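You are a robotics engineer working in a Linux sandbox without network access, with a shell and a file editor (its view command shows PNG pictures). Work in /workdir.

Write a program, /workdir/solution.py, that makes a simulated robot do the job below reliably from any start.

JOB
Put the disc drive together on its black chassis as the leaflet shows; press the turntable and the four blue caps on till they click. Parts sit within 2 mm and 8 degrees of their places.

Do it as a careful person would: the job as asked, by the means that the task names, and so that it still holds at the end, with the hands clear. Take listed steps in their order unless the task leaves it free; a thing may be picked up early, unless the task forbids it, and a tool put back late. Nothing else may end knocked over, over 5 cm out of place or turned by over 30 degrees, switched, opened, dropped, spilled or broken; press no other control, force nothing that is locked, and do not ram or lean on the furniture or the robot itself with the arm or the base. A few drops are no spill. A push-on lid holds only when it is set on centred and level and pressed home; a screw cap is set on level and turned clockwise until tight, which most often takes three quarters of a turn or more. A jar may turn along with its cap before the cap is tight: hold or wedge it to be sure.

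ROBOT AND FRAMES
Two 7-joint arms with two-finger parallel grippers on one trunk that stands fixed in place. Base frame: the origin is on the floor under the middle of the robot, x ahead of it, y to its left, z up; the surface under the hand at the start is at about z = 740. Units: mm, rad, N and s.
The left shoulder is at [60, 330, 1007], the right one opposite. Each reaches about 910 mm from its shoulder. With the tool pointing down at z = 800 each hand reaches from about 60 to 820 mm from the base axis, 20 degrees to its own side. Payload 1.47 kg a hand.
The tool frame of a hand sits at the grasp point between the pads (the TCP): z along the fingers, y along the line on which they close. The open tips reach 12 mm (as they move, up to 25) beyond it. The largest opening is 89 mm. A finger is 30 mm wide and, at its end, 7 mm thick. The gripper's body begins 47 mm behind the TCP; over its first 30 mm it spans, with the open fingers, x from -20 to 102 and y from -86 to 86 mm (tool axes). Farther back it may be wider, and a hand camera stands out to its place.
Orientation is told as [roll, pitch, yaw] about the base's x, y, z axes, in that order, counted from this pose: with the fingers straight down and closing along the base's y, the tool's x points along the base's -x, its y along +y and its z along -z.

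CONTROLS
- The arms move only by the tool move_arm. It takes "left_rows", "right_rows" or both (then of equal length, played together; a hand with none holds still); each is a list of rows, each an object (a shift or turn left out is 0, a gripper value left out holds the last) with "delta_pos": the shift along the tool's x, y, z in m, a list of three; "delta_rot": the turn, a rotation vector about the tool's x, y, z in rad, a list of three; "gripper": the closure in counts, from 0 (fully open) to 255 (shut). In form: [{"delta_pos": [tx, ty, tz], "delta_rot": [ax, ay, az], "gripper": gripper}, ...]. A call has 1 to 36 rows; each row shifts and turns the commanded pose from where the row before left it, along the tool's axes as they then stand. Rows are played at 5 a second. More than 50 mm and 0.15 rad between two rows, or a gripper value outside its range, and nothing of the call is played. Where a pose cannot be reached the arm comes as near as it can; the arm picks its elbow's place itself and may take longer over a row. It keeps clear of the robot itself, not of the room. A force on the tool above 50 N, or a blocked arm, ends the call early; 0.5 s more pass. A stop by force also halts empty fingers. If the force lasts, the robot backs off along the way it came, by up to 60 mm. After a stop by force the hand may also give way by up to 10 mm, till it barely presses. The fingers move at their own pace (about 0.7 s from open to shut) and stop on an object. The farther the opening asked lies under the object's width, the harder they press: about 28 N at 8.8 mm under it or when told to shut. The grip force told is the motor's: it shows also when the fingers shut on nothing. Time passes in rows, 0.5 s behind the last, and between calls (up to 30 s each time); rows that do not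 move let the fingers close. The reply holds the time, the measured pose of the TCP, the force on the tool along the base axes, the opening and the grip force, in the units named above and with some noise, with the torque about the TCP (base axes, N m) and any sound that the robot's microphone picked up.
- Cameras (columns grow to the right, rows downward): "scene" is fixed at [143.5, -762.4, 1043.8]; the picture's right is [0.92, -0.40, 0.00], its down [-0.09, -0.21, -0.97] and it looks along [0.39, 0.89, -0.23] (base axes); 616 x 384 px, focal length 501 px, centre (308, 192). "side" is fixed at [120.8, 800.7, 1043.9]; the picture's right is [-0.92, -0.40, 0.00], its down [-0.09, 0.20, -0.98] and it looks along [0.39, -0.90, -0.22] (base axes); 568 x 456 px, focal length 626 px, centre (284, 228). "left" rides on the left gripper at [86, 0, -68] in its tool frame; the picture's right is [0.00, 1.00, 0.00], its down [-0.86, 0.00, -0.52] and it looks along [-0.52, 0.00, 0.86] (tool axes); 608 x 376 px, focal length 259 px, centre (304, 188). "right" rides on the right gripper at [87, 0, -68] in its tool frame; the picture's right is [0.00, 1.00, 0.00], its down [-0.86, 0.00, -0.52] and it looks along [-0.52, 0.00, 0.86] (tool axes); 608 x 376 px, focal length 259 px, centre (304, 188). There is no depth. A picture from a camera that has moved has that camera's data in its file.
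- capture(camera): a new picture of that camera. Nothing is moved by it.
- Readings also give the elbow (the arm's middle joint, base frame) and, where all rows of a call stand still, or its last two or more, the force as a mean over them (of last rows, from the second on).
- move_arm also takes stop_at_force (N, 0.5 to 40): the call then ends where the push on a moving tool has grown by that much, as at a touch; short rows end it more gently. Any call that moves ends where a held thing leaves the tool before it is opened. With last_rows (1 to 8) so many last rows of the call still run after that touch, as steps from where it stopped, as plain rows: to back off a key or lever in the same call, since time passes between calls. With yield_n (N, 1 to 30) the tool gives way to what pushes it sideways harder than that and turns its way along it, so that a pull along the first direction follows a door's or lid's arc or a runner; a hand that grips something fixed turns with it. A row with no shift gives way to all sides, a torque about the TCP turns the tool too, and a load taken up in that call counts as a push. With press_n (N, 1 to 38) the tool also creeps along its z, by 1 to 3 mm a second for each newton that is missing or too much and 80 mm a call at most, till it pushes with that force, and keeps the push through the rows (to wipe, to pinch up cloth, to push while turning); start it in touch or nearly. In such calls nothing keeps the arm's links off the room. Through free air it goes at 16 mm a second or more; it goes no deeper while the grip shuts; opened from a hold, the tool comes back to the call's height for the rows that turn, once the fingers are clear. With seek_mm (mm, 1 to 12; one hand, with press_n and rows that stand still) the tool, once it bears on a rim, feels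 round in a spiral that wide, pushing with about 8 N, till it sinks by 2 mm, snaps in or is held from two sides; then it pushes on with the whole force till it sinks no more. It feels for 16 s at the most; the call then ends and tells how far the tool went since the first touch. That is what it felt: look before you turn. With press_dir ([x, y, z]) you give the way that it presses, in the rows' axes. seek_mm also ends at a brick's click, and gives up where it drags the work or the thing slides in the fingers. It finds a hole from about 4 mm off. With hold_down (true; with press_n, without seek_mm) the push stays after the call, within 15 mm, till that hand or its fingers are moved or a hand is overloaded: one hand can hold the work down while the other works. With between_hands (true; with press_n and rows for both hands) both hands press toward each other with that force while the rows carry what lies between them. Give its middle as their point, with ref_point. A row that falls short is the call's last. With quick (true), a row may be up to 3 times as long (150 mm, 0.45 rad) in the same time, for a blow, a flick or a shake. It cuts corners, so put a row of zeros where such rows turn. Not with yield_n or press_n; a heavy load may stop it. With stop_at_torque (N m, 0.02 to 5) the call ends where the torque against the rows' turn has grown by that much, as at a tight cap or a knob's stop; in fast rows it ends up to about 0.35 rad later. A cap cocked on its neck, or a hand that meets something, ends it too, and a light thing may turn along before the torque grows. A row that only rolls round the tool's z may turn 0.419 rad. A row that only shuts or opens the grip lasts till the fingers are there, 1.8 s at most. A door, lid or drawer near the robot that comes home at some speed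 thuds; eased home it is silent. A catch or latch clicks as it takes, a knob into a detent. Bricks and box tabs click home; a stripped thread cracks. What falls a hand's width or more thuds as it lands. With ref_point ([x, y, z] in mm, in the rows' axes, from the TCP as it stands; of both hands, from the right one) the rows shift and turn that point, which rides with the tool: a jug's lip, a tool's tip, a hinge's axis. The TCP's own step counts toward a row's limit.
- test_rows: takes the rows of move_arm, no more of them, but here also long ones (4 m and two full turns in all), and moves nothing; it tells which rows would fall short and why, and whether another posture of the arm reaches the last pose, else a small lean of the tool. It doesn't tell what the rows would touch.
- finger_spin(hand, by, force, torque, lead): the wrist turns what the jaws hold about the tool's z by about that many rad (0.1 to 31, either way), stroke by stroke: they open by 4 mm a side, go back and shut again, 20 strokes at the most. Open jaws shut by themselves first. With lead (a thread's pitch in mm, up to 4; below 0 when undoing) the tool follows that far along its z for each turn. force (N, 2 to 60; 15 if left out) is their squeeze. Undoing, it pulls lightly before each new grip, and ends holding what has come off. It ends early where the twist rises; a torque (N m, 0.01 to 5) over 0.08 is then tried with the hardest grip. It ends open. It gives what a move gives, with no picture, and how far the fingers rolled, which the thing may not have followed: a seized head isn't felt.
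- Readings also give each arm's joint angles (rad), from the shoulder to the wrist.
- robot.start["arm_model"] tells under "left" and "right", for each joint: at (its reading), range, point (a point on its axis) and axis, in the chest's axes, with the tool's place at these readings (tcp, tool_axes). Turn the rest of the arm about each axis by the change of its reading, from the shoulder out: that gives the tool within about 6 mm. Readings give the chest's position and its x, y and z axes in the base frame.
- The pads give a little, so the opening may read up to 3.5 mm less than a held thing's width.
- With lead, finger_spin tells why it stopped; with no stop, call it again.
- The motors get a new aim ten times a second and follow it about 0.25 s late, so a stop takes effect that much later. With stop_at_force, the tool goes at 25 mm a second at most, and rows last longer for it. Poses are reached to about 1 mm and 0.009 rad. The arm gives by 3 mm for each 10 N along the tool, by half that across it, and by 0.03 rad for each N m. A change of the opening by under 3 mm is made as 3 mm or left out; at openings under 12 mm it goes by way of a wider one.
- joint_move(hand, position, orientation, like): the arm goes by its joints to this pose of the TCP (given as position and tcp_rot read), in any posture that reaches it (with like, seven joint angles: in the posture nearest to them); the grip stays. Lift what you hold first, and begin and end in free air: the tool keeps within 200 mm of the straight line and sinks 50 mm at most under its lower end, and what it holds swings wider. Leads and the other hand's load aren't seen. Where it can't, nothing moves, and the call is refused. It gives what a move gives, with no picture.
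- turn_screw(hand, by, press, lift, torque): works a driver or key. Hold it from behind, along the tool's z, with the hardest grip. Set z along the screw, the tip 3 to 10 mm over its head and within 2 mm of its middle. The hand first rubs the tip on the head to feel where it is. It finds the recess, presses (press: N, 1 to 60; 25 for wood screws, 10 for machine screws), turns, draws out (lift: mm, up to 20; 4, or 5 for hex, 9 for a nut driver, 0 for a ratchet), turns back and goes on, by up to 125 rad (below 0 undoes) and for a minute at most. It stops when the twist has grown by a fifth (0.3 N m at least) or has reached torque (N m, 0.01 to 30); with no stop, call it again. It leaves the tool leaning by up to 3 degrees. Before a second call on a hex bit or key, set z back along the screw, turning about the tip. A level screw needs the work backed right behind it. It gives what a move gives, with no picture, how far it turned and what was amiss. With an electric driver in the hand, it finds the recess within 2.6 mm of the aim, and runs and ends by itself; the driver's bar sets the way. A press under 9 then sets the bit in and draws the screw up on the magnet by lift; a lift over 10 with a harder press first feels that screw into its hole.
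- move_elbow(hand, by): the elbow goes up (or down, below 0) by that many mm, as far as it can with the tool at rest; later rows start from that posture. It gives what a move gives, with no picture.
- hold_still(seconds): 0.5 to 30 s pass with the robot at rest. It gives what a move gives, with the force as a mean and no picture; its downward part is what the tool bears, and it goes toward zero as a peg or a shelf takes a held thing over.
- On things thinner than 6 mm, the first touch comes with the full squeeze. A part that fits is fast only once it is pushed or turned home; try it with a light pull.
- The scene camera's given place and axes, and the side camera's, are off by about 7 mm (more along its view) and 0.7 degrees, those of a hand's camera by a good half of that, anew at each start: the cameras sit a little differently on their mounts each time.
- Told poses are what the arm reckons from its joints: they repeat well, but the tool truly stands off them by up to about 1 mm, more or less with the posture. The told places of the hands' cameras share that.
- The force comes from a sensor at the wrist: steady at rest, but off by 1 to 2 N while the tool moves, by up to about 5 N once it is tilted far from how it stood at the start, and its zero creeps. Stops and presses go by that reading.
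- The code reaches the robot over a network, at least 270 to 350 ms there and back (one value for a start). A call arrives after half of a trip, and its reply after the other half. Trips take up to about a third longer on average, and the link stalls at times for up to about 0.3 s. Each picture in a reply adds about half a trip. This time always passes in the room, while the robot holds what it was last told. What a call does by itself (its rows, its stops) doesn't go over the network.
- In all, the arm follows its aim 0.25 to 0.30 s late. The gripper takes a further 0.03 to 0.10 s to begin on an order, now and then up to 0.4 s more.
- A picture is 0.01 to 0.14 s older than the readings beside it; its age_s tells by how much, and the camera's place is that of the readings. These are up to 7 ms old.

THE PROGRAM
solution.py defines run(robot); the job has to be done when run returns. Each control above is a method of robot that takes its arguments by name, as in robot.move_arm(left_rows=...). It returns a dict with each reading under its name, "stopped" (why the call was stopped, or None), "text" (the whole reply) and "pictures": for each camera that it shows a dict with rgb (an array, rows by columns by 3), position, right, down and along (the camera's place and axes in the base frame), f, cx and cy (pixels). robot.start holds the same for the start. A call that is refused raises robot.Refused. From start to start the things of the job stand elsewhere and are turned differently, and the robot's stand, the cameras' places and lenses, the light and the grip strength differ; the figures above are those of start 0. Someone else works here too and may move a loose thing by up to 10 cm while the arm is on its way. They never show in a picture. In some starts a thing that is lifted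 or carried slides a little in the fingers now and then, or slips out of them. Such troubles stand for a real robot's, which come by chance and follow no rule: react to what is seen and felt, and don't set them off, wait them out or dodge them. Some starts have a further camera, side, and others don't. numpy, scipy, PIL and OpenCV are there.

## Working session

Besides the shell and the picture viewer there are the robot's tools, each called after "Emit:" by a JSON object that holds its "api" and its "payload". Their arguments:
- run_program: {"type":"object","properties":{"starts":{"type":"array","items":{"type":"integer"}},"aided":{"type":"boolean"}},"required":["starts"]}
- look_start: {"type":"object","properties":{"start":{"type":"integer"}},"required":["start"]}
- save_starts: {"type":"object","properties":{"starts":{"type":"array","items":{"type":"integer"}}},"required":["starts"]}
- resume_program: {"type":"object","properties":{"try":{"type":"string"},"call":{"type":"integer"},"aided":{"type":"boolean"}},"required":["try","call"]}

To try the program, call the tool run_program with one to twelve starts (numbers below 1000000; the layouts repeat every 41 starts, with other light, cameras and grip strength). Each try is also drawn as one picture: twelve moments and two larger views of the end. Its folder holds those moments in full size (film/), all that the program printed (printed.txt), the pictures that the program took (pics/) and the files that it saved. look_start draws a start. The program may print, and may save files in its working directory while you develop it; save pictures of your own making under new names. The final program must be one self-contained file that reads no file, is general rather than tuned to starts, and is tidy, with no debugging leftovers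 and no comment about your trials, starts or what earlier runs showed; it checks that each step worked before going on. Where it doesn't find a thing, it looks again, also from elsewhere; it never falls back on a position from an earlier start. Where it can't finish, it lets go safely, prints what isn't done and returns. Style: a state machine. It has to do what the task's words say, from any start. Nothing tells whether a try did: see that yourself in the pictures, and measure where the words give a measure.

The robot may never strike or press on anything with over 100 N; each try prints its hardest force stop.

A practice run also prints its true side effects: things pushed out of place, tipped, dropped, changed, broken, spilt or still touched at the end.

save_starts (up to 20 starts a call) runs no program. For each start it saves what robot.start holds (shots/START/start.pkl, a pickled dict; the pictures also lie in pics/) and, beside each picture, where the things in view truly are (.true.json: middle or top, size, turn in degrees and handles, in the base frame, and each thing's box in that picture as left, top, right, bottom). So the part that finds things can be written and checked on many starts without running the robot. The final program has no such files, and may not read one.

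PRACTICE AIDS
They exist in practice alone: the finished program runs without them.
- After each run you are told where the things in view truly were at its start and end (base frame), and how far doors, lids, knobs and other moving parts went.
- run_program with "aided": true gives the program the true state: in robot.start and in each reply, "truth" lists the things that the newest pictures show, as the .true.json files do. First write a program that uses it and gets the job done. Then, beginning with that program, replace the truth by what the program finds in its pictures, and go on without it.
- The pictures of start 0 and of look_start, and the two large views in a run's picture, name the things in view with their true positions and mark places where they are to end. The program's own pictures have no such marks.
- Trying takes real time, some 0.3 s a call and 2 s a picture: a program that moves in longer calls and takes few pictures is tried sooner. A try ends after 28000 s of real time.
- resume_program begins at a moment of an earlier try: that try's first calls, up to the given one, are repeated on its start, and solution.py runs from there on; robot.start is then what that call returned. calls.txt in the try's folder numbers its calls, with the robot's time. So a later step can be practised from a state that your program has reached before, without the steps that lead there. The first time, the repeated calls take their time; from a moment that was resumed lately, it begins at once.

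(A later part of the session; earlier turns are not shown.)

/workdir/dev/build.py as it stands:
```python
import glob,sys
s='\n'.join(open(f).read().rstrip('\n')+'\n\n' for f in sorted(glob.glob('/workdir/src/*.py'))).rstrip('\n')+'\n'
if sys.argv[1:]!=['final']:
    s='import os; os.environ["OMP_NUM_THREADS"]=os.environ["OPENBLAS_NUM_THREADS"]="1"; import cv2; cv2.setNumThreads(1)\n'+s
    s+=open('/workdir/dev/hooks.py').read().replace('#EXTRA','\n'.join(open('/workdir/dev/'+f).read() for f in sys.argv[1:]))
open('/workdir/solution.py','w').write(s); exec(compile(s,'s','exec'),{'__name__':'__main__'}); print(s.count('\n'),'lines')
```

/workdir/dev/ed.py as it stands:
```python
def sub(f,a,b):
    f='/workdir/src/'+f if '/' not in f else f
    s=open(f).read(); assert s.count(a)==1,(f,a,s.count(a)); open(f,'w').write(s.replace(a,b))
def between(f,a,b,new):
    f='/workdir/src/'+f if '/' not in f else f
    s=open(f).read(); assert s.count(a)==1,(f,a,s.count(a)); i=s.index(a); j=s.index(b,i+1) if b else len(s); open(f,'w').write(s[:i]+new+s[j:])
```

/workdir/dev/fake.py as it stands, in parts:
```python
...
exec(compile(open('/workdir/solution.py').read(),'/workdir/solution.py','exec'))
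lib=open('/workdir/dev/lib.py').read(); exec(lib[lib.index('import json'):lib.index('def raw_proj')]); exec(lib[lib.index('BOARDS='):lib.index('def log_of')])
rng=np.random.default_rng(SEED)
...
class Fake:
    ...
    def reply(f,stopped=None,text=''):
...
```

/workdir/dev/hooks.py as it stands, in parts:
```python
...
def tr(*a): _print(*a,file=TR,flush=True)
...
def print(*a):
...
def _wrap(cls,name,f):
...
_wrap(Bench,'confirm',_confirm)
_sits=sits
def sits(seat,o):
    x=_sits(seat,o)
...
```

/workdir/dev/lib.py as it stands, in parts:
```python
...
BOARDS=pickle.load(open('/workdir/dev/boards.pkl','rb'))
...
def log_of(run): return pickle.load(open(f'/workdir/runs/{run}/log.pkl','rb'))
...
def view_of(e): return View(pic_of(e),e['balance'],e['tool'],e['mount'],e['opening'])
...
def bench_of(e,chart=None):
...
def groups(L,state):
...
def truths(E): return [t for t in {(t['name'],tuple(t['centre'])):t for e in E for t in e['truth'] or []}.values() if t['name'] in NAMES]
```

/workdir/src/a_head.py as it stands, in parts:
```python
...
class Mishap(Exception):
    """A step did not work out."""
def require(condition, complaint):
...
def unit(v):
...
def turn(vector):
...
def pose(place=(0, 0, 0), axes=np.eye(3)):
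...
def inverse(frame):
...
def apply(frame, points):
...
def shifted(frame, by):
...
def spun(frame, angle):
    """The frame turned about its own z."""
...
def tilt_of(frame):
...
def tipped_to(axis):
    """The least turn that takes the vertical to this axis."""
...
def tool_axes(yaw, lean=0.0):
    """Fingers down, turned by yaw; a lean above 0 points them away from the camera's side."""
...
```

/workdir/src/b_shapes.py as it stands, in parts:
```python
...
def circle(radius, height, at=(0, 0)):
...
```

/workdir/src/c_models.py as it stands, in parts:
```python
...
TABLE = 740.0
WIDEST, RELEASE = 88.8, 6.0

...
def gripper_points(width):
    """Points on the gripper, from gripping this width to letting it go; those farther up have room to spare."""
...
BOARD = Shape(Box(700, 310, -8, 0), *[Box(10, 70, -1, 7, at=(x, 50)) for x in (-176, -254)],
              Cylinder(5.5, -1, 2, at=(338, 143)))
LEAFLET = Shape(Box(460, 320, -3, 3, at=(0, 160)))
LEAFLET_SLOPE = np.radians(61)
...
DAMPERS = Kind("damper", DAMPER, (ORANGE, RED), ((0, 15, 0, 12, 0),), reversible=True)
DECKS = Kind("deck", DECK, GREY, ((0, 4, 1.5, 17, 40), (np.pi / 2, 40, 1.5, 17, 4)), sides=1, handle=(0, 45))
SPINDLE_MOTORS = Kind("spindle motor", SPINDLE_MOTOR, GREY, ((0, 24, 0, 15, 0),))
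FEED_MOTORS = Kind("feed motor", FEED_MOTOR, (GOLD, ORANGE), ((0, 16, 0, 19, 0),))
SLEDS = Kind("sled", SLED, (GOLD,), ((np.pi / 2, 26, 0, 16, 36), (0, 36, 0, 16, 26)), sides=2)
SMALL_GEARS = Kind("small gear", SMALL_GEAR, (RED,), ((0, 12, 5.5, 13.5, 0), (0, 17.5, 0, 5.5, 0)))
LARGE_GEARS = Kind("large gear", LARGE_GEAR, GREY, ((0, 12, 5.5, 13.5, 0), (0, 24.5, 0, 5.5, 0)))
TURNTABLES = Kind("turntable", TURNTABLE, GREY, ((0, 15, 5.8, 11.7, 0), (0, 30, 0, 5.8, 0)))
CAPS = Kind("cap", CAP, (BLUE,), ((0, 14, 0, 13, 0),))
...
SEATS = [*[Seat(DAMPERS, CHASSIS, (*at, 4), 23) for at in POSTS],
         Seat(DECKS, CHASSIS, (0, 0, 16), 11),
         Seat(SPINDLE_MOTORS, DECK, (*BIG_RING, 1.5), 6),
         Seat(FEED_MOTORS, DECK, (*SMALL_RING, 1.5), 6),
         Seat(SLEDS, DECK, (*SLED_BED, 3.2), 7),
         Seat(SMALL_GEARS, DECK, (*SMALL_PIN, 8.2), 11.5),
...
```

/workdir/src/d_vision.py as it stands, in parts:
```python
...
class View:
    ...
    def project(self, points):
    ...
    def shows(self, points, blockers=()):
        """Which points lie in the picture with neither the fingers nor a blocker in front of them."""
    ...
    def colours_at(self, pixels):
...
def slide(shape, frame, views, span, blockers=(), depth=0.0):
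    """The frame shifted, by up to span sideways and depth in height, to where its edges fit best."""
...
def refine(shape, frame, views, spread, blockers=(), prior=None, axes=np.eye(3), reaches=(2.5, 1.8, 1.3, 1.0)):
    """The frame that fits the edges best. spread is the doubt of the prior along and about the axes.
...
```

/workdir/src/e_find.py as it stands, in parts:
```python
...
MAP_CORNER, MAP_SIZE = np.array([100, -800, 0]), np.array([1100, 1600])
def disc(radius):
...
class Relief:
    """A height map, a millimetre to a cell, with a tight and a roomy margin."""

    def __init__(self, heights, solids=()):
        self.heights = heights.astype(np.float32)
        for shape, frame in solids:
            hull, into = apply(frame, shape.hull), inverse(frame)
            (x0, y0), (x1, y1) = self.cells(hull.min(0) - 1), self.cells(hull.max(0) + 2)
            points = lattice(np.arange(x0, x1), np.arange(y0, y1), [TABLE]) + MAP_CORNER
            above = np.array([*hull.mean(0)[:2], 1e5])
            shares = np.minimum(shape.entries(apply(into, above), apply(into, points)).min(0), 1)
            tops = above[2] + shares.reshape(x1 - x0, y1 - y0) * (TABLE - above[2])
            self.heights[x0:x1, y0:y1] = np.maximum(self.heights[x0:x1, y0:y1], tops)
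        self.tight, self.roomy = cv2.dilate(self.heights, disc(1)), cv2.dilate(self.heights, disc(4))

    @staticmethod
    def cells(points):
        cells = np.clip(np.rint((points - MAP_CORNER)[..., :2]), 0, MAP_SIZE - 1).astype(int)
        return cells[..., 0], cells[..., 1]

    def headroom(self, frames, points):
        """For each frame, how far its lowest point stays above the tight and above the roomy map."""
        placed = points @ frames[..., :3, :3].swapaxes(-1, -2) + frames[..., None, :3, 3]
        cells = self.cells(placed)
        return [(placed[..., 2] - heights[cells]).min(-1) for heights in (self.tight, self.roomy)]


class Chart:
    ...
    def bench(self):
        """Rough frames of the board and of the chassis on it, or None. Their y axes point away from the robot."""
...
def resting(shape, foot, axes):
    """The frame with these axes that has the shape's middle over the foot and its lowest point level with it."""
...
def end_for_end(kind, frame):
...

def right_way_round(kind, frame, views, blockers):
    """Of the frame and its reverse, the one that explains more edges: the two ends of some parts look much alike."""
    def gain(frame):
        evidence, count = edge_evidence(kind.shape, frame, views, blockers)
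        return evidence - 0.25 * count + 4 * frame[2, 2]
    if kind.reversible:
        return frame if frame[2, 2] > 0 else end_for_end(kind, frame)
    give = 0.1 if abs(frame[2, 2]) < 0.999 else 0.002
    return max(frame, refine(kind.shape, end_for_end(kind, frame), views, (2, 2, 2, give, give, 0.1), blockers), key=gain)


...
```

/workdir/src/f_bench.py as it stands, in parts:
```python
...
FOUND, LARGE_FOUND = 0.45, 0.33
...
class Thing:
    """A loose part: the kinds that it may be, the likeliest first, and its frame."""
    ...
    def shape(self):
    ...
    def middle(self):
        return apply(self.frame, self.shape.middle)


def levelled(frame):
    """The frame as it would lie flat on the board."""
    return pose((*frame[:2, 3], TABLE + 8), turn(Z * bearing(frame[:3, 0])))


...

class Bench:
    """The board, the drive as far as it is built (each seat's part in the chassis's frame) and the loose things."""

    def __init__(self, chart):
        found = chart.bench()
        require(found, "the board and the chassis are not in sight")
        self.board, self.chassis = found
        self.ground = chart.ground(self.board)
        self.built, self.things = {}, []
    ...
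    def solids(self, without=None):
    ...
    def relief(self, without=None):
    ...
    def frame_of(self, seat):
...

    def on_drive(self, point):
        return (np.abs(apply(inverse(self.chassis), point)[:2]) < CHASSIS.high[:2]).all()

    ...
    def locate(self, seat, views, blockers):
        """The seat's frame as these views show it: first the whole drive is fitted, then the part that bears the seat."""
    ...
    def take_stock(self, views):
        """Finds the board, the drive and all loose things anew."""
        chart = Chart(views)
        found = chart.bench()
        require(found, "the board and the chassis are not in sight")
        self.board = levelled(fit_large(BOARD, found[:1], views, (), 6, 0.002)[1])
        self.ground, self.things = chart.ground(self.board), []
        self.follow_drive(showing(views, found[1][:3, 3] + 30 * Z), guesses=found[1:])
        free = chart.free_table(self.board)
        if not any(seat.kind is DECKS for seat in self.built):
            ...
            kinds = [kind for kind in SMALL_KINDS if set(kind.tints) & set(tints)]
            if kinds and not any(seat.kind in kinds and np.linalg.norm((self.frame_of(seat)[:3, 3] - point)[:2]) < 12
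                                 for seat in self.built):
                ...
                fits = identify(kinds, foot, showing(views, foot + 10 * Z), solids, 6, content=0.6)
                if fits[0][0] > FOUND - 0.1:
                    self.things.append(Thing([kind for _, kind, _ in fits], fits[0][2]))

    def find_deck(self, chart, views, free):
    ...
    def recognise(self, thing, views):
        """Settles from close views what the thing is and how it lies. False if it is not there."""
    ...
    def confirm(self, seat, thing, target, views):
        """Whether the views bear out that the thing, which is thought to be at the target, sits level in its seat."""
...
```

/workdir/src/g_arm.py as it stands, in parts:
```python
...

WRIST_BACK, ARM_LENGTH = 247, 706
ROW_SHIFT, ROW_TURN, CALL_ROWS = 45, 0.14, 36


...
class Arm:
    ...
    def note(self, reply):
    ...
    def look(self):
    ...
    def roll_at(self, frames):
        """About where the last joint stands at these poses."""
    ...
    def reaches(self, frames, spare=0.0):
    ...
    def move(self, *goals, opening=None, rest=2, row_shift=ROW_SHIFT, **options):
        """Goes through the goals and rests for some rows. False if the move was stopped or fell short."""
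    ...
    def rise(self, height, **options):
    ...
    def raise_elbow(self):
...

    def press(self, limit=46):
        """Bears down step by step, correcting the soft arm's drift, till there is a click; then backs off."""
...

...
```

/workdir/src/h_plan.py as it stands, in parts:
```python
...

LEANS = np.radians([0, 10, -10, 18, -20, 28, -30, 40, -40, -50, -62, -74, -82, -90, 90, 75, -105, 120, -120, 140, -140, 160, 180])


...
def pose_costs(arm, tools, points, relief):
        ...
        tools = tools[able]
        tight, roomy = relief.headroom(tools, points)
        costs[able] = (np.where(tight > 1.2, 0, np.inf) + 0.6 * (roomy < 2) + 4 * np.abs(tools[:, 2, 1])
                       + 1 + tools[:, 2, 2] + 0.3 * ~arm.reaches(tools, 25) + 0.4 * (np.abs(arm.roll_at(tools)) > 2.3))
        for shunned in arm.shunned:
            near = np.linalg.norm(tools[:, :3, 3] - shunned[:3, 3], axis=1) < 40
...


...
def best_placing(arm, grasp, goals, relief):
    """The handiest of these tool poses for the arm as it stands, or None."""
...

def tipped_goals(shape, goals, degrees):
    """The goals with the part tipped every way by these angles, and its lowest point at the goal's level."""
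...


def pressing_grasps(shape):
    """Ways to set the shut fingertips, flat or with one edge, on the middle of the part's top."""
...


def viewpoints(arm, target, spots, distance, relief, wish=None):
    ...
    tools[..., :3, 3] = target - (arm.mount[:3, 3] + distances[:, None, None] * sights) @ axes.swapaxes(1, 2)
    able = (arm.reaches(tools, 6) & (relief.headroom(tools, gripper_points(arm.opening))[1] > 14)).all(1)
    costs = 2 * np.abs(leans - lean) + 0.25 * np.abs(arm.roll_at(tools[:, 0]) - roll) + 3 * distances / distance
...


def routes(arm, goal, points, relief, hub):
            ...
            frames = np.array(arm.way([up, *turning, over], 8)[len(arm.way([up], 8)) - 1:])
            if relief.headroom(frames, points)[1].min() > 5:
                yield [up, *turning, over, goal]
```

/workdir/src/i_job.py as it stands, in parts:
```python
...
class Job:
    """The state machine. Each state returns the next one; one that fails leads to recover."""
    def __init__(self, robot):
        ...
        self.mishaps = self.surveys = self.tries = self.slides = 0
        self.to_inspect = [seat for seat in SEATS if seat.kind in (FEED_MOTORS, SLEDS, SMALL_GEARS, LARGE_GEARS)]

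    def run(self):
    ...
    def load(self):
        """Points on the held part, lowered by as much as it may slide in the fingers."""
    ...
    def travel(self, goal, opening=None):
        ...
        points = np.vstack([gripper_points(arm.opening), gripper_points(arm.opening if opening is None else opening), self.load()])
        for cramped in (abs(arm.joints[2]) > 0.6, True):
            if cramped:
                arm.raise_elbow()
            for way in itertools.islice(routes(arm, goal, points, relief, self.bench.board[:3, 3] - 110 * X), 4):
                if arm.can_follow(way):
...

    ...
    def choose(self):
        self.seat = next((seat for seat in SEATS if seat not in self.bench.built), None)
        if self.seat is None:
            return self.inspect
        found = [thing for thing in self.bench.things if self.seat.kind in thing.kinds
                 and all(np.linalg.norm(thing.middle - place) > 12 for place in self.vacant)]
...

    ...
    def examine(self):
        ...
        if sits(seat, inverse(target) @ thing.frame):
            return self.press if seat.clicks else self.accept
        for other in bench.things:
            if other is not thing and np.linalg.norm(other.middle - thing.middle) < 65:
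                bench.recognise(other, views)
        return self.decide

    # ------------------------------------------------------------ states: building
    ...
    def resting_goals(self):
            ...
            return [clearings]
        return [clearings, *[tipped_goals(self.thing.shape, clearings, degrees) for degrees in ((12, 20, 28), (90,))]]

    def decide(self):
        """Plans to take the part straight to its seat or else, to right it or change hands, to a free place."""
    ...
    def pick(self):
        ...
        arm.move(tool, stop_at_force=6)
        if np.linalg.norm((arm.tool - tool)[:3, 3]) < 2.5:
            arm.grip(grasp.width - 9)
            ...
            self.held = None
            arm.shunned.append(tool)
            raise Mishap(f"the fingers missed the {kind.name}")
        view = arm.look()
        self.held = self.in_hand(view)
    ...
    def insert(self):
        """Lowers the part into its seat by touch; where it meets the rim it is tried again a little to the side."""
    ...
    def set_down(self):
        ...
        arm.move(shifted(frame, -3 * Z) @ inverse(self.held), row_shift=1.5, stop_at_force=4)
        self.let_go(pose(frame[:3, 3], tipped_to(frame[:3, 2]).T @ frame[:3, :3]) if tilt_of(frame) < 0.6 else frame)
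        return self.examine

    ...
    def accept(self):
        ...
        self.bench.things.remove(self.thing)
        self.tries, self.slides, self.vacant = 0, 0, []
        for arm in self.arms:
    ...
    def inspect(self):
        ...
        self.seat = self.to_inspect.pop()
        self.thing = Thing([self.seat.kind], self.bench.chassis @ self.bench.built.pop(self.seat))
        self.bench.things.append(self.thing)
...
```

```bash
cd /workdir; grep -rn "joint_move" dev/*.py | cut -c1-260; sed -n 1,200p runs/012_start139/trace.txt | grep -B4 -A3 "2.6\] stop" | cut -c1-160; python - <<'E'
import pickle,numpy as np
np.set_printoptions(precision=2,suppress=True,linewidth=200)
for s in (0,5,9):
    st=pickle.load(open(f'/workdir/shots/{s}/start.pkl','rb'))
    print(st['left_position'],st['left_joint angles'],st['right_position'],st['right_joint angles'])
m=st['arm_model']; print(type(m['left'])); print(str(m['left'])[:1500])
for r in ('012_start123','012_start161'):
    L=pickle.load(open(f'/workdir/runs/{r}/log.pkl','rb'))
    for e in L[6:18:2]: print(e['arm'],e['tool'][:3,3],e['tool'][:3,0],e['joints'])
E
```

```text
   nb cap True [487.  109.8 754.4] tilt 0 e0.55 p0.78 TRUE cap d[-0.   0.2 -0.4] tilt 0
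  plan right SEAT cost 1.8 w15 lean -0 world lean 0 at [-12.   0.  28.]
pick[damper] t127 #23
    pre 0.72 [-0.2  0.3  0. ]
    down left [0.7 0.7 2.6] stop
!! Trying again: the fingers missed the damper.
recover[damper] t142 #24
survey[damper] t147 #24
[452.0, 101.5, 1031.6] [0.48, -0.086, 0.045, 1.951, 0.003, 1.276, -2.616] [395.7, -240.5, 1064.0] [1.325, -0.696, -0.756, 2.166, -0.456, 1.527, -2.421]
[412.8, 209.3, 1028.6] [0.663, -0.375, -0.284, 2.22, -0.108, 1.285, -2.714] [437.4, -151.2, 1003.3] [1.456, -0.333, -0.902, 2.136, -0.276, 1.229, -2.466]
[451.9, 99.9, 1038.7] [0.48, -0.084, 0.047, 1.929, 0.005, 1.297, -2.615] [432.0, -261.6, 1083.0] [1.574, -0.778, -0.927, 2.005, -0.599, 1.653, -2.384]
<class 'dict'>
{'at': [0.48049, -0.08412, 0.04747, 1.92824, 0.00471, 1.29748, -2.61433], 'range': [[-3.05433, 3.05433], [-2.02458, 2.05949], [-3.05433, 3.05433], [-0.05236, 3.15905], [-3.05433, 3.05433], [-1.65806, 3.10669], [-3.05433, 3.05433]], 'point': [[60.0, 330.0, 0.0], [60.0, 330.0, 0.0], [38.2, 341.4, 292.0], [83.3, 315.0, 296.4], [386.4, 138.5, 278.5], [386.4, 138.5, 278.5], [452.1, 100.2, 181.5]], 'axis': [[0.0, 0.0, -1.0], [0.4622, 0.8868, 0.0], [0.0746, -0.0389, -0.9965], [0.5036, 0.8639, 0.004], [-0.8324, 0.484, 0.27], [0.5025, 0.8646, -0.0006], [0.0003, 0.0005, 1.0]], 'slides': [False, False, False, False, False, False, False], 'tcp': [452.0, 100.2, 31.7], 'tool_axes': [[-1.0, -0.0009, 0.0003], [-0.0009, 1.0, -0.0005], [-0.0003, -0.0005, -1.0]]}
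right [603.3  52.  862.5] [-0.95  0.32 -0.  ] [ 0.66  0.78 -0.07  1.21  0.05  1.15 -2.23]
right [643.7 -48.3 900.5] [-0.42  0.86  0.29] [ 0.46  0.71 -0.17  1.24  0.43  1.26 -1.84]
right [ 618.3 -371.6  901.3] [0.07 0.95 0.3 ] [ 0.14  0.41 -0.38  1.73  0.5   1.12 -1.96]
right [ 461.2 -211.6  901.1] [-0.18  0.94  0.3 ] [ 0.44 -0.07 -0.29  2.34  0.36  0.92 -1.84]
left [488.   35.8 900.8] [-0.63 -0.72  0.3 ] [ 0.65  0.28 -0.17  1.89  0.39  1.08 -2.02]
left [437.6 366.7 902.4] [ 0.31 -0.91  0.29] [ 0.32 -0.28 -0.55  2.52  0.21  0.84 -1.59]
right [723.  -36.9 860.1] [-0.9   0.31 -0.3 ] [ 0.57  0.87 -0.17  1.15 -0.12  0.93 -2.28]
right [ 755.4 -139.8  908.8] [0.31 0.9  0.29] [ 0.3   0.87 -0.2   0.99  0.45  1.18 -1.22]
right [ 744.6 -453.2  908.5] [0.53 0.8  0.29] [-0.08  0.82 -0.32  1.08  0.56  1.23 -1.46]
right [ 597.2 -303.8  909. ] [0.07 0.95 0.29] [ 0.1   0.29 -0.18  1.87  0.41  1.03 -1.79]
left [628.2 -49.4 896.6] [-0.42 -0.86  0.3 ] [ 0.59  0.84 -0.18  1.04  0.45  1.29 -1.68]
left [615.5 275.5 896.5] [-0.19 -0.94  0.3 ] [ 0.32  0.43 -0.39  1.72  0.5   1.15 -2.05]
```

```bash
cd /workdir; cat > /tmp/e.py <<'E'
import sys; sys.path.insert(0,'/workdir/dev')
from ed import *
# margins
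sub('e_find.py','"""A height map, a millimetre to a cell, with a tight and a roomy margin."""','"""A height map, a millimetre to a cell, with a tight, a snug and a roomy margin."""')
sub('e_find.py','self.tight, self.roomy = cv2.dilate(self.heights, disc(1)), cv2.dilate(self.heights, disc(4))','self.tight, self.snug, self.roomy = (cv2.dilate(self.heights, disc(margin)) for margin in (1, 3, 5))')
sub('e_find.py','''how far its lowest point stays above the tight and above the roomy map."""''','''how far its lowest point stays above the tight, the snug and the roomy map."""''')
sub('e_find.py','for heights in (self.tight, self.roomy)]','for heights in (self.tight, self.snug, self.roomy)]')
between('h_plan.py','        tight, roomy = relief.headroom','        for shunned','''        tight, snug, roomy = relief.headroom(tools, points)
        costs[able] = (np.where(tight > 1.2, 0, np.inf) + 1.3 * (snug < 1.8) + 0.4 * (roomy < 2.4) + 4 * np.abs(tools[:, 2, 1])
                       + 1 + tools[:, 2, 2] + 0.3 * ~arm.reaches(tools, 25) + 0.4 * (np.abs(arm.roll_at(tools)) > 2.3)
                       + 0.02 * np.maximum(-arm.side * tools[:, 1, 3] - 200, 0))
''')
sub('h_plan.py','gripper_points(arm.opening))[1] > 14)','gripper_points(arm.opening))[2] > 14)')
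sub('h_plan.py','relief.headroom(frames, points)[1].min() > 5','relief.headroom(frames, points)[2].min() > 5')
sub('c_models.py','WIDEST, RELEASE = 88.8, 6.0','WIDEST, RELEASE = 88.8, 5.0')
sub('h_plan.py','''LEANS = np.radians([0, 10, -10, 18, -20, 28, -30, 40, -40, -50, -62, -74, -82, -90, 90, 75, -105, 120, -120, 140, -140, 160, 180])''',
'''LEANS = np.radians([0, 10, -10, 18, -20, 28, -30, 40, -40, -50, -62, -74, -82, -90, 90, 75,
                    -105, 110, 118, -120, 130, 140, -140, -152, 160, -162, 180])''')
between('h_plan.py','def tipped_goals','def pressing_grasps','''def tipped_goals(kind, goals, degrees):
    """The goals with the part tipped every way by these angles, and its lowest point at the goal's level."""
    return [(resting(kind.shape, frame[:3, 3], turn(Z * azimuth) @ turn(axis * angle)), cost + 2 * angle)
            for frame, cost in goals for angle in np.radians(degrees) for azimuth in np.arange(12) * np.pi / 6
            for axis in (Y, X)[:1 + bool(kind.sides)]]


''')
sub('i_job.py','''[tipped_goals(self.thing.shape, clearings, degrees) for degrees in ((12, 20, 28), (90,))]]''','''[tipped_goals(self.seat.kind, clearings, degrees) for degrees in ((12, 20, 28), (90,), (102, 114))]]''')
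# untangle
sub('g_arm.py','''    def press(self, limit=46):''','''    def untangle(self):
        """Goes up into free air, and from there by the joints to the arm's plain posture."""
        self.rise(max(970 - self.aim[2, 3], 0))
        require(self.tool[2, 3] > 880, f"the {self.name} arm can't get clear")
        self.note(self.robot.joint_move(hand=self.name, position=[420, 250 * self.side, 1020],
                                        orientation=[0, 0, 1.9 * self.side], like=PLAIN_POSTURE))
        self.aim = self.tool
        self.move()

    def press(self, limit=46):''')
sub('g_arm.py','''ROW_SHIFT, ROW_TURN''','''PLAIN_POSTURE = [0.2, -0.2, 0, 2.1, 0, 1.2, -1]
ROW_SHIFT, ROW_TURN''') if False else None
sub('g_arm.py','''WRIST_BACK, ARM_LENGTH = 247, 706
''','''WRIST_BACK, ARM_LENGTH = 247, 706
PLAIN_POSTURE = [0.2, -0.2, 0, 2.1, 0, 1.2, -1]
''')
between('i_job.py','        for cramped in','            for way in','''        for remedy in (None, arm.raise_elbow, arm.untangle)[np.digitize(abs(arm.joints[2]), (0.6, 1.7)):]:
            if remedy:
                remedy()
''')
# caps
sub('e_find.py','''def right_way_round(''','''def cap_marks(frame, views, blockers):
    """How much darker than their flanks the groove under a cap's top and the hole in its bottom look."""
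    ring, darkness = circle(7, 0)[0], 0
    for middles, across, outward in ((ring + 10.7 * Z, 1.5 * Z, ring / 7), (0 * ring, 0.6 * ring, -Z)):
        depths = []
        for view in views:
            facing = (unit(apply(inverse(frame), view.eye) - middles) * outward).sum(1) > 0.3
            lines = apply(frame, [middles + share * across for share in (-1, -0.3, 0, 0.3, 1)])
            shades = np.log(np.maximum(view.colours_at(view.project(lines)).sum(2), 0) + 20)
            depths += list((shades[[0, 4]].min(0) - shades[1:4].min(0))[facing & view.shows(lines[2], blockers)])
        darkness += sum(depths) / (len(depths) + 10)
    return darkness


def right_way_round(''')
sub('e_find.py','''    def gain(frame):
''','''    def gain(frame):
        if kind is CAPS:
            return cap_marks(frame, views, blockers) + 0.15 * frame[2, 2]
''')
sub('e_find.py','''the one that explains more edges: the two''','''the one that explains more of the views: the two''')
# duplicates
sub('f_bench.py','''                if fits[0][0] > FOUND - 0.1:
                    self.things.append(Thing([kind for _, kind, _ in fits], fits[0][2]))
''','''                thing = Thing([kind for _, kind, _ in fits], fits[0][2])
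                if fits[0][0] > FOUND - 0.1 and not any(thing.overlaps(other) for other in self.things):
                    self.things.append(thing)
''')
sub('f_bench.py','''        return apply(self.frame, self.shape.middle)

''','''        return apply(self.frame, self.shape.middle)

    def overlaps(self, other):
        """Whether the two can only be one and the same."""
        return DECKS not in self.kinds + other.kinds and np.linalg.norm(self.middle - other.middle) < 11

''')
sub('i_job.py','''                bench.recognise(other, views)
''','''                bench.recognise(other, views)
        bench.things = [other for other in bench.things if other is thing or not other.overlaps(thing)]
''')
sub('i_job.py','''np.linalg.norm((arm.tool - tool)[:3, 3]) < 2.5:''','''np.linalg.norm((arm.tool - tool)[:3, 3]) < 3.2:''')
# inspection
sub('i_job.py','''        self.to_inspect = [seat for seat in SEATS if seat.kind in (FEED_MOTORS, SLEDS, SMALL_GEARS, LARGE_GEARS)]
''','''        self.to_fill, self.to_inspect = list(SEATS), []
''')
sub('i_job.py','''        self.seat = next((seat for seat in SEATS if seat not in self.bench.built), None)
        if self.seat is None:
            return self.inspect
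''','''        if self.to_inspect:
            return self.inspect
        self.seat = next((seat for seat in SEATS if seat not in self.bench.built), None)
        if self.seat is None:
            return None
''')
sub('i_job.py','''            return self.press if seat.clicks else self.accept
''','''            if seat in self.to_fill:
                self.to_inspect = [other for other in bench.unfastened() if not bench.still_sits(other, views)]
            return self.press if seat.clicks else self.accept
''')
sub('i_job.py','''        arm.shunned.append(tool)
        raise Mishap(f"the {seat.kind.name} does not go in")''','''        arm.shunned.append(tool)
        self.to_inspect = bench.unfastened()
        raise Mishap(f"the {seat.kind.name} does not go in")''')
between('i_job.py','''        self.tries, self.slides, self.vacant = 0, 0, []''','''        self.thing = Thing([self.seat.kind], self.bench.chassis @''','''        if self.seat in self.to_fill:
            self.to_fill.remove(self.seat)
            self.tries, self.slides, self.vacant = 0, 0, []
            for arm in self.arms:
                arm.shunned.clear()
            if not self.to_fill:
                self.to_inspect = self.bench.unfastened()
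        return self.choose

    def inspect(self):
        """Takes up again a part that only lies in its seat, since later steps may have shaken it."""
        self.seat = self.to_inspect.pop(0)
''')
sub('f_bench.py','''    def on_drive(self, point):''','''    def unfastened(self):
        return [seat for seat in SEATS if seat in self.built and seat.kind in (FEED_MOTORS, SLEDS, SMALL_GEARS, LARGE_GEARS)]

    def on_drive(self, point):''')
E
python /tmp/e.py; grep -n "def confirm" -A14 src/f_bench.py
```

```text
142:    def confirm(self, seat, thing, target, views):
143-        """Whether the views bear out that the thing, which is thought to be at the target, sits level in its seat."""
144-        if np.linalg.norm((thing.frame - target)[:3, 3]) > 6 or seat.kind is DECKS:
145-            return False
146-        shape, blockers = seat.kind.shape, self.solids(thing)
147-        frame = slide(shape, shifted(target, 2 * seat.clicks * Z), views, 1.5, blockers, depth=2.7)
148-        frame = refine(shape, frame, views, (1, 1, 1, 0.002, 0.002, 0.05), blockers, reaches=(2, 1.3, 1))
149-        confirmed = sits(seat, inverse(target) @ frame) and fit_score(seat.kind, frame, views, blockers) > FOUND + 0.05
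150-        if confirmed:
151-            thing.kinds, thing.frame = [seat.kind], frame
152-        return confirmed
153-
154-    def search_drive(self, kind, views, near):
155-        """Looks all over the drive, beginning near a point, for a part whose colour does not show it up there."""
156-        floors, fits = cv2.erode(self.relief().heights, disc(3)), []
```

```bash
cd /workdir; cat > /tmp/e.py <<'E'
import sys; sys.path.insert(0,'/workdir/dev')
from ed import *
between('f_bench.py','    def confirm(self','    def search_drive','''    def confirm(self, seat, thing, target, views):
        """Whether the views bear out that the thing, which is thought to be at the target, sits level in its seat."""
        if np.linalg.norm((thing.frame - target)[:3, 3]) > 6 or seat.kind is DECKS:
            return False
        frame = seated(seat, target, views, self.solids(thing))
        if frame is not None:
            thing.kinds, thing.frame = [seat.kind], frame
        return frame is not None

    def still_sits(self, seat, views):
        blockers = [solid for solid in self.solids() if solid[0] is not seat.kind.shape]
        return seated(seat, spun(self.frame_of(seat), 0), views, blockers) is not None

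'''.replace('spun(self.frame_of(seat), 0)','self.frame_of(seat)'))
sub('f_bench.py','''class Bench:''','''def seated(seat, target, views, blockers):
    """The frame of the part that the views show sitting level in the seat at the target, or None."""
    shape = seat.kind.shape
    frame = slide(shape, shifted(target, 2 * seat.clicks * Z), views, 1.5, blockers, depth=2.7)
    frame = refine(shape, frame, views, (1, 1, 1, 0.002, 0.002, 0.05), blockers, reaches=(2, 1.3, 1))
    return frame if sits(seat, inverse(target) @ frame) and fit_score(seat.kind, frame, views, blockers) > FOUND + 0.05 else None


class Bench:''')
sub('i_job.py','''if tilt_of(frame) < 0.6 else frame)
        return self.examine''','''if tilt_of(frame) < 0.6 else frame)
        return self.choose if self.to_inspect else self.examine''')
sub('/workdir/dev/hooks.py',"_sits=sits\n","""def _still(old,b,seat,views):
    ok=old(b,seat,views)
    if not ok: tr('    doubt',seat.kind.name)
    return ok
_wrap(Bench,'still_sits',_still)
def _unt(old,arm):
    q=arm.joints; old(arm); tr('    untangle',arm.name[0],q,'->',arm.joints,arm.tool[:3,3]); BAD.append('untangled')
_wrap(Arm,'untangle',_unt)
_sits=sits
""")
E
python /tmp/e.py; python dev/build.py
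cat > /tmp/v.py <<'E'
exec(open('/workdir/dev/lib.py').read())
import os
_fs=fit_score; S=[]
def fit_score(*a):
    S.append(_fs(*a)); return S[-1]
for run in sys.argv[1:]:
    L=log_of(run); out=[]; caps=[]
    for g in groups(L,'examine'):
        e=L[g[0]]; seat=SEATS[e['seat']]; B=bench_of(e); th=min(B.things,key=lambda t:np.abs(t.frame-e['thing'][1]).max())
        if e['clock']>1500: break
        if B.on_drive(th.middle) and B.unfastened():
            V=[view_of(L[i]) for i in g]; B.locate(seat,V,[(th.shape,th.frame)]); o=[]
            for s in B.unfastened():
                S.clear(); ok=B.still_sits(s,V); o.append(('' if ok else '!')+s.kind.name[:2]+('%.0f'%(100*S[-1]) if S else '-'))
            out.append(','.join(o))
        elif seat.kind is CAPS and not B.on_drive(th.middle):
            V=[view_of(L[i]) for i in g]; t=min(truths([L[i] for i in g]),key=lambda t:np.linalg.norm(t['centre']-th.middle))
            if B.recognise(th,V): caps.append('%d/%.0f%s %.2f|%.2f'%(t.get('tilt',0),np.degrees(tilt_of(th.frame)),th.frame[:2,2].round() if t.get('tilt',0)>50 else '',cap_marks(th.frame,V,()),cap_marks(end_for_end(CAPS,th.frame),V,())))
    print(run,' '.join(out)); print('     ',caps[:6])
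E
export OMP_NUM_THREADS=1; (python /tmp/v.py 012_start162 012_start125 012_start139 012_start133 011_start103 > /tmp/o1 2>&1 &); python /tmp/v.py 012_start150 012_start161 012_start123 012_start160 012_start143; sleep 5; cat /tmp/o1
```

```text
1750 lines
012_start150 fe68 fe77,sl91 fe76,sl89,sm68 fe68,sl86,sm71,la65 fe68,sl93,sm62,la60 fe67,sl85,sm65,la66 fe64,sl84,sm73,la71
      ['0/0 0.03|0.05', '0/0 0.01|0.02', '87/88[ 1. -0.] 0.07|-0.07', '180/180[-0. -0.] 1.40|-0.01', '180/180[0. 0.] 1.59|0.00', '180/180[-0. -0.] 1.52|0.00']
012_start161 fe68 fe70,sl93 fe70,sl98,sm67 fe79,sl98,sm71,la61 fe66,sl91,sm64,la65 fe65,sl89,!sm-,la54 fe72,sl85,sm69,la59 fe69,sl83,sm65,la61 fe71,sl97,sm70 fe67,sl90,la64 fe70,sm65,la64 sl91,sm69,la61
      ['0/0 0.04|0.06', '0/0 0.01|0.06', '0/0 0.05|0.08', '0/0 0.06|0.07']
012_start123 fe58 fe66,sl88 fe68,sl85,sm67 fe66,sl88,sm78,la61 fe53,sl82,sm62,la60 fe51,sl85,sm71,la64 fe63,sl80,sm69,la55 fe73,sl80,sm72,la65 fe67,sl91,sm71 fe69,sl92,la67 fe68,sm65,la62 sl83,sm58,la61
      ['0/0 0.03|0.04', '0/0 0.02|0.04', '0/0 0.04|0.06', '0/0 0.04|0.03']
012_start160 fe66 fe84,sl89 fe78,sl90,sm69 fe74,sl93,sm73,la58 fe67,sl91,sm72,la64 fe72,sl87,sm74,la59 fe68,sl108,sm62,la54 !fe-,sl93,sm52,la63 fe62,sl92,sm66 fe69,sl89,la63 fe56,sm68,la60 sl91,sm67,la60
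      ['0/0 -0.02|0.09', '0/0 0.05|0.05', '0/0 -0.01|0.03', '0/0 0.00|0.03']
012_start143 fe58 fe72,sl91 fe57,sl85,sm66 fe76,sl91,sm72,la58 fe71,sl91,sm67,la63 fe61,sl92,sm66,la63 fe69,!sl-,sm70,!la41 !fe-,sl85,sm51,la60 fe72,sl87,sm73 fe81,sl90,la62 fe65,sm67,la60 sl91,sm71,la63
      ['0/1 0.03|0.08', '0/0 0.02|0.08', '0/0 0.05|0.05', '0/0 0.02|0.03']
012_start162 fe60 fe72,!sl-
      []
012_start125 fe65 fe68,sl84 fe64,sl93,sm71 fe65,sl94,sm74,la63 fe65,sl87,sm73,la67 fe67,sl87,sm74,la57 fe64,sl88,sm72,la65 !fe-,sl82,sm59,la61 fe66,sl90,sm73 fe77,sl93,la60 fe63,sm71,la63 sl91,sm74,la65
      ['0/0 0.03|0.04', '90/89[-1.  0.] 0.16|-0.02', '0/0 0.02|0.03', '0/0 0.02|0.05', '0/0 0.02|0.05']
012_start139 fe51 fe80,sl87 fe60,sl94,sm69 fe63,sl85,sm73,la59
      ['87/87[-1.  0.] 0.35|-0.01', '0/0 0.01|0.02']
012_start133 fe74 fe66,sl95 fe65,sl98,sm66 fe69,sl90,sm80,la61 fe55,sl92,sm73,la67 fe69,sl91,sm76,la66 fe68,sl90,sm72,la64 fe70,sl98,sm58,la65 fe71,sl97,sm71 fe77,sl85,la64 fe67,sm70,la63 sl92,sm68,la59
      ['0/0 0.02|0.04', '0/0 0.01|0.05', '0/0 -0.00|0.04', '0/0 0.00|0.02']
011_start103 fe63 fe75,sl95 fe65,sl89,sm65 fe65,sl86,sm71,la61 fe64,sl84,sm73,la70 fe53,sl82,sm74,la65 fe64,!sl-,sm64,!la45
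      ['87/87[-1. -0.] 0.36|-0.00', '0/0 0.02|0.06', '0/0 0.04|0.06', '87/87[ 1. -0.] 0.11|-0.08', '0/0 0.01|0.07']
```

```bash
cd /workdir; cat dev/p1.py
```

```text
from lib import *
import time
from types import SimpleNamespace as NS
t=time.time(); print({k.name:len(grasps_for(k)) for k in NAMES.values()},time.time()-t)
for s in map(int,sys.argv[1:]):
    t=time.time(); S=pickle.load(open(f'../shots/{s}/start.pkl','rb')); b=BOARDS[s]; job=Job(NS(start=S)); job.arm=job.arms[0]
    V=[a.view_of(S['pictures'][a.name]) for a in job.arms]; sc=S['pictures']['scene']; V.append(View(sc,board_colour(sc),pose(sc['position'],camera_axes(sc))))
    B=job.bench=Bench(Chart(V)); err=B.chassis[:2,3]-b-[40,0]; yerr=np.degrees(bearing(B.chassis[:3,0]))+90
    B.board=pose((*b,748),turn(-Z*np.pi/2)); B.chassis=shifted(B.board,(40,0,0))
    B.ground=Relief(np.full(MAP_SIZE,740.),[(BOARD,B.board),(LEAFLET,B.board@pose((0,200,-8),turn(X*LEAFLET_SLOPE)))])
    B.things=[Thing([NAMES[x['name']]],true_frame(x,b)) for x in truth_of(s) if x['name'] in NAMES]; out=[]
    for seat in SEATS:
        job.seat=seat; job.thing=next((t for t in B.things if t.kinds[0] is seat.kind),None); o=seat.kind.name[:3]
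        if job.thing:
            for n in range(3):
                tl=np.degrees(tilt_of(job.thing.frame))
                try: job.decide()
                except Mishap: o+=':FAIL(%.0f)'%tl; break
                p=job.plan; g=p.grasp.tool; job.arm=p.arm
                tool=best_placing(p.arm,p.grasp,job.goals,B.relief(job.thing)); F=tool@inverse(g)
                if not job.to_seat or p.cost>2.5: o+=':%s%.1f/L%.0f'%(p.arm.name[0],p.cost,np.degrees(np.arctan2(-g[2,0],-g[2,2])))
                if job.to_seat: break
                o+='(%.0f>%.0f)'%(tl,np.degrees(tilt_of(F)))
                job.thing.frame=pose(F[:3,3],tipped_to(F[:3,2]).T@F[:3,:3]) if tilt_of(F)<.6 else F
            B.things.remove(job.thing)
        else: o+='?'
        if len(o)>3: out.append(o)
        B.built[seat]=inverse(B.chassis)@B.frame_of(seat)
    print(s,b,err.round(),round(yerr),' '.join(out),round(time.time()-t),flush=True)
```

```bash
cd /workdir/dev; export OMP_NUM_THREADS=1 OPENBLAS_NUM_THREADS=1; cat > p2.py <<'E'
from lib import *
import time
from types import SimpleNamespace as NS
# chains of relays for dropped parts in odd attitudes
s=int(sys.argv[1]); S=pickle.load(open(f'../shots/{s}/start.pkl','rb')); b=BOARDS[s]; job=Job(NS(start=S)); job.arm=job.arms[1]
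B=job.bench=Bench.__new__(Bench); B.built={}
B.board=pose((*b,748),turn(-Z*np.pi/2)); B.chassis=shifted(B.board,(40,0,0))
B.ground=Relief(np.full(MAP_SIZE,740.),[(BOARD,B.board),(LEAFLET,B.board@pose((0,200,-8),turn(X*LEAFLET_SLOPE)))])
rng=np.random.default_rng(0)
REST={DAMPERS:(90,),SPINDLE_MOTORS:(90,142),FEED_MOTORS:(90,180),SLEDS:(90,-90,180),SMALL_GEARS:(90,107,180),LARGE_GEARS:(90,128,180),TURNTABLES:(90,140,180),CAPS:(90,180)}
done=set()
for seat in SEATS:
    k=seat.kind
    if k in REST and k not in done:
        done.add(k); out=[]; t=time.time()
        for tl in REST[k]:
            for az in rng.uniform(0,6.3,2):
                R=turn(Z*az)@turn((Y if tl>0 else X)*np.radians(abs(tl)))
                job.seat=seat; job.thing=Thing([k],resting(k.shape,B.board[:3,3]+[rng.uniform(-80,60),-150,0],R)); B.things=[job.thing]; o=str(tl)
                for n in range(5):
                    try: job.decide()
                    except Mishap: o+='>FAIL'; break
                    p=job.plan; job.arm=p.arm
                    if job.to_seat: o+='>ok'; break
                    F=best_placing(p.arm,p.grasp,job.goals,B.relief(job.thing))@inverse(p.grasp.tool); o+='>%.0f'%np.degrees(tilt_of(F))
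                    job.thing.frame=pose(F[:3,3],tipped_to(F[:3,2]).T@F[:3,:3]) if tilt_of(F)<.6 else F
                out.append(o)
        print(k.name,' '.join(out),round(time.time()-t),flush=True)
    B.things=[]; B.built[seat]=inverse(B.chassis)@B.frame_of(seat)
E
(timeout 560 python p2.py 0 > /tmp/o1 2>&1 &); timeout 560 python p1.py $(seq 0 40) 2>&1 | cut -c1-230; cat /tmp/o1
```

```text
{'damper': 2149, 'deck': 2443, 'spindle motor': 2297, 'feed motor': 2415, 'sled': 5346, 'small gear': 1930, 'large gear': 1880, 'turntable': 1953, 'cap': 2223} 8.341981410980225
0 [541.   0.] [ 3. -2.] 3 sma:r2.6/L10 lar:r3.0/L10 tur:r2.5/L-0(28>0) 7
1 [641.   0.] [3. 2.] -3 dam:l2.8/L-20 dam:l3.4/L-30 spi:r2.9/L10 sma:r2.6/L-10 lar:r3.1/L-0 tur:l2.5/L-0 9
2 [491.   0.] [11. -4.] -3 dam:l4.1/L28(90>28) sle:r0.6/L-0(14>0) sma:r2.6/L10 lar:r3.0/L10 cap:r4.0/L28(90>20) 15
3 [541. -50.] [11.  6.] -3 sma:r2.7/L10 lar:r2.8/L-0 cap:r3.9/L28(87>20) 9
4 [491.  50.] [7. 6.] 3 sma:r2.6/L10 lar:r2.8/L-0 6
5 [491.  50.] [3. 8.] -3 sma:r3.1/L10 lar:l3.3/L-0 6
6 [ 591. -100.] [ 9. 10.] 3 dam:l4.1/L28(90>20) dam:r3.1/L-30 sma:r2.5/L-10 lar:r2.7/L-0 9
7 [ 541. -100.] [ 3. -8.] -3 dam:r2.6/L18 sma:r2.6/L10 lar:r2.8/L-0 6
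8 [591.   0.] [3. 0.] -3 fee:r6.2/L-105(92>90):r3.2/L18(90>0) sma:r2.6/L10 lar:r3.1/L-0 tur:r2.9/L10 10
9 [591.  50.] [ 3. -6.] 3 fee:r6.4/L110(92>90):r4.0/L-90(90>20) sma:r2.8/L10 lar:r2.8/L-0 tur:r1.9/L-0(18>0) 13
10 [641. -50.] [9. 0.] -3 dam:l3.1/L-30 dam:r3.0/L-20 dec:l3.2/L-40 spi:r6.4/L-120(90>90):l3.3/L28(90>20) sma:r2.6/L10 lar:r2.8/L-0 tur:r7.3/L-62(33>28) 18
11 [491. -50.] [9. 4.] -3 spi:r5.1/L-10 sle:r1.2/L-0(14>0) sma:r2.5/L-10 lar:r3.2/L28(38>0):r2.7/L-0 9
12 [491. 100.] [3. 2.] 3 dam:l2.9/L18 fee:l6.1/L-120(92>90):l3.9/L-90(90>20) sma:l2.6/L10 lar:l3.0/L10 13
13 [541. 100.] [11. -8.] 3 sma:r2.6/L-10 lar:r2.7/L-0 6
14 [591.   0.] [3. 8.] -3 spi:l0.6/L-0(26>0) sma:r2.6/L10 lar:r2.8/L-0 7
15 [641.  50.] [-3. -4.] -3 dam:l3.1/L-30 sma:r2.8/L-10 lar:l4.1/L-30 tur:r5.8/L-10 cap:l2.8/L-20 cap:l2.8/L-30 cap:r2.8/L-20 10
16 [641. -50.] [ 13. -10.] -3 dam:l2.6/L-10 sle:r1.3/L-0(14>0) sma:r2.6/L-10 lar:r2.8/L-0 cap:r3.9/L28(87>20) 12
17 [541.   0.] [ 3. -6.] -3 dam:r2.8/L18 dam:r4.1/L28(90>28) sma:r2.6/L10 lar:r2.8/L-0 10
18 [541.   0.] [5. 4.] -3 dam:l5.4/L28(90>28) sma:r2.6/L10 lar:r1.7/L-0(30>0):r2.7/L-0 9
19 [ 541. -100.] [3. 2.] 3 sma:r2.5/L-10 lar:r2.7/L-0 tur:r2.0/L-0(18>0) cap:r7.7/L-120(87>90):r4.1/L28(90>28) 10
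20 [641.   0.] [9. 8.] 3 spi:r3.4/L18 sma:r2.6/L-10 lar:r2.8/L-0 tur:r3.2/L10 cap:r2.6/L28 cap:r2.8/L28 9
21 [541.   0.] [7. 2.] -3 spi:l2.9/L28(90>20) sle:r1.1/L-0(13>0) sma:r2.8/L10 lar:r3.7/L28(33>0):r2.8/L-0 tur:r6.5/L28(32>20) cap:r6.6/L90(87>90):r4.3/L-90(90>28) cap:r4.9/L-82(87>20) 22
22 [541.   0.] [-1.  2.] 3 dam:l2.8/L18 sle:r0.4/L-0(14>0) sma:r2.6/L10 lar:r2.8/L-0 9
23 [491.  50.] [ 3. -6.] 3 sma:r3.1/L10 lar:r2.8/L-0 6
24 [ 591. -100.] [3. 6.] 3 dam:l2.6/L-10 sma:r2.6/L10 lar:r2.8/L-0 7
25 [491. -50.] [1. 0.] -3 dam:l2.6/L10 spi:r1.1/L-0(26>0) sma:r2.7/L10 lar:r2.8/L-0 7
26 [ 691. -100.] [ 1. -6.] 3 dam:r2.9/L-10 dam:r2.8/L-20 dam:l3.1/L-30 dec:l0.5/L-0(4>0):l3.0/L-40 spi:r3.0/L-10 sma:r2.6/L-10 lar:r2.7/L-0 tur:r2.9/L10 23
27 [541.   0.] [7. 6.] 3 fee:r8.4/L-90(92>20) sma:r2.6/L10 lar:r2.8/L-0 tur:r2.0/L-0(6>0) cap:r6.6/L90(87>90):r4.3/L-90(90>28) 14
28 [591.  50.] [-3.  2.] 3 spi:r2.6/L-0 sle:r0.9/L-0(22>0) sma:r2.6/L-10 lar:r2.8/L-0 tur:r2.6/L-0 10
29 [591. 100.] [ 1. -6.] -3 sma:l3.9/L18 lar:l2.8/L-0 cap:l2.8/L-30 8
30 [541.  50.] [3. 0.] 3 sle:r1.8/L-0(23>0) sma:r6.5/L-90(40>20):r2.6/L10 lar:r2.8/L-0 11
31 [541. -50.] [7. 0.] -1 spi:r2.5/L28(25>0) sma:r2.6/L10 lar:r2.8/L-0 tur:r1.9/L-0(18>0) 7
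32 [541.  50.] [7. 2.] -3 dam:l3.1/L-30 sma:l3.4/L-20 lar:l3.0/L-0 tur:r2.5/L-0 7
33 [541. 100.] [1. 6.] -3 spi:r0.9/L-0(24>0) sma:r2.6/L-10 lar:r1.8/L-0(37>0):r2.7/L-0 7
34 [541.  50.] [1. 2.] 3 spi:r2.8/L40(31>0) sle:r1.8/L-20(13>0) sma:r2.6/L10 lar:r2.8/L-0 11
35 [591.   0.] [1. 2.] 3 sma:r2.6/L10 lar:r3.6/L-20 cap:r4.9/L-82(87>20) 9
36 [641. -50.] [5. 4.] 3 dam:l3.6/L-30 sma:r2.7/L10 lar:r3.3/L10 tur:r4.9/L-0(34>0) cap:r2.5/L-30 10
37 [641.   0.] [7. 0.] -3 dam:l2.8/L28 sma:l3.5/L-20 lar:l3.0/L-10 tur:r3.5/L-10 cap:r3.1/L-40 10
38 [ 691. -100.] [3. 4.] -3 dam:r2.9/L-10 dam:r2.8/L-20 dec:l1.2/L-0(5>0) spi:r4.7/L-62(27>0) sma:r2.6/L10 lar:r3.6/L-30 tur:r2.0/L-0(22>0):r2.9/L10 23
39 [541.   0.] [-1. -2.] 3 fee:l7.2/L-120(92>90):l3.3/L18(90>0) sle:r2.0/L18(14>0) sma:r2.6/L10 lar:r2.8/L-0 15
40 [ 491. -100.] [3. 0.] -3 fee:r6.0/L90(92>90):r4.0/L-90(90>20) sle:r1.5/L18(30>0) sma:r2.6/L10 lar:r2.8/L-0 19
damper 90>20>ok 90>20>ok 8
spindle motor 90>20>ok 90>20>ok 142>90>20>ok 142>90>20>ok 37
feed motor 90>20>ok 90>20>ok 180>90>20>ok 180>90>20>ok 23
sled 90>12>ok 90>0>ok -90>0>ok -90>20>ok 180>90>0>ok 180>90>12>ok 53
small gear 90>20>ok 90>20>ok 107>90>20>ok 107>90>12>ok 180>90>20>ok 180>90>20>ok 35
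large gear 90>28>ok 90>28>ok 128>90>28>ok 128>90>28>ok 180>90>28>ok 180>90>28>ok 50
turntable 90>20>ok 90>28>ok 140>90>20>ok 140>90>28>ok 180>90>28>ok 180>90>28>ok 56
cap 90>28>ok 90>28>ok 180>114>90>28>ok 180>114>90>28>ok 34
```

```bash
cd /workdir; cat > dev/x_unt.py <<'E'
def run(robot):
    job=Job(robot); STATE['job']=job
    for arm in job.arms[::-1]:
        s=arm.side
        for goal in (pose((470,380*s,900),tool_axes(0,np.radians(-59))),pose((440,330*s,880),tool_axes(0.3*s,np.radians(-70))),pose((600,100*s,850),tool_axes(2.5*s))):
            ok=arm.move(goal); tr(arm.name,ok,arm.tool[:3,3],arm.joints)
            if abs(arm.joints[2])>.6: arm.raise_elbow()
        arm.untangle(); tr(arm.reply['text'][:300])
        tr(arm.move(pose((600,100*s,850),tool_axes(2.5*s))),arm.tool[:3,3],arm.joints)
        arm.untangle()
        arm.move(pose((400, 470 * s, 1010), tool_axes(s * 1.9)))
E
python dev/build.py x_unt.py
```

```text
1761 lines
```

Emit:
{"api": "run_program", "payload": {"starts": [139], "aided": true}}

```text
start 139: the program ran to its end; ended at 61 s after 25 calls; force stops 0; side effects: none; picture: runs/013_start139/film.png
truly, at the start (base frame, mm): rubber damper middle [489.0, 77.0, 754.0], turned -106.0 degrees; rubber damper middle [552.0, -139.0, 754.0], turned 135.0 degrees; rubber damper middle [622.0, -188.0, 754.0], turned -94.0 degrees; rubber damper middle [579.0, 278.0, 754.0], turned 88.0 degrees; steel deck middle [703.0, 266.0, 761.0], turned -53.0 degrees; spindle motor middle [674.0, -208.0, 760.0], turned 100.0 degrees; feed motor middle [767.0, -105.0, 757.0], turned 6.0 degrees; small gear middle [597.0, 99.0, 754.0], turned 99.0 degrees; large gear middle [530.0, -77.0, 754.0], turned -40.0 degrees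; laser sled middle [578.0, -406.0, 753.0], turned 125.0 degrees; retaining cap middle [496.0, 31.0, 754.0], turned 116.0 degrees; retaining cap middle [487.0, 110.0, 754.0], turned -116.0 degrees; retaining cap middle [601.0, -247.0, 754.0], turned -174.0 degrees; retaining cap middle [469.0, -380.0, 747.0], turned -103.0 degrees; turntable middle [632.0, -310.0, 754.0], turned -8.0 degrees; green antistatic board middle [641.0, -50.0, 747.0], turned -90.0 degrees
truly, at the end (base frame, mm): rubber damper middle [489.0, 77.0, 754.0], turned -106.0 degrees; rubber damper middle [552.0, -139.0, 754.0], turned 135.0 degrees; rubber damper middle [622.0, -188.0, 754.0], turned -94.0 degrees; rubber damper middle [579.0, 278.0, 754.0], turned 88.0 degrees; steel deck middle [703.0, 266.0, 761.0], turned -53.0 degrees; spindle motor middle [674.0, -208.0, 760.0], turned 100.0 degrees; feed motor middle [767.0, -105.0, 757.0], turned 6.0 degrees; small gear middle [597.0, 99.0, 754.0], turned 99.0 degrees; large gear middle [530.0, -77.0, 754.0], turned -40.0 degrees; laser sled middle [578.0, -406.0, 753.0], turned 125.0 degrees; retaining cap middle [496.0, 31.0, 754.0], turned 116.0 degrees; retaining cap middle [487.0, 110.0, 754.0], turned -116.0 degrees; retaining cap middle [601.0, -247.0, 754.0], turned -174.0 degrees; retaining cap middle [469.0, -380.0, 747.0], turned -103.0 degrees; turntable middle [632.0, -310.0, 754.0], turned -8.0 degrees; yellow duster middle [685.0, -615.0, 762.0], its own corners [[738.0, -559.0, 741.0], [783.0, -644.0, 743.0], [653.0, -582.0, 792.0], [633.0, -539.0, 741.0]], 20% lying open
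untangled|untangled|untangled|untangled real 32 cpu 0
```

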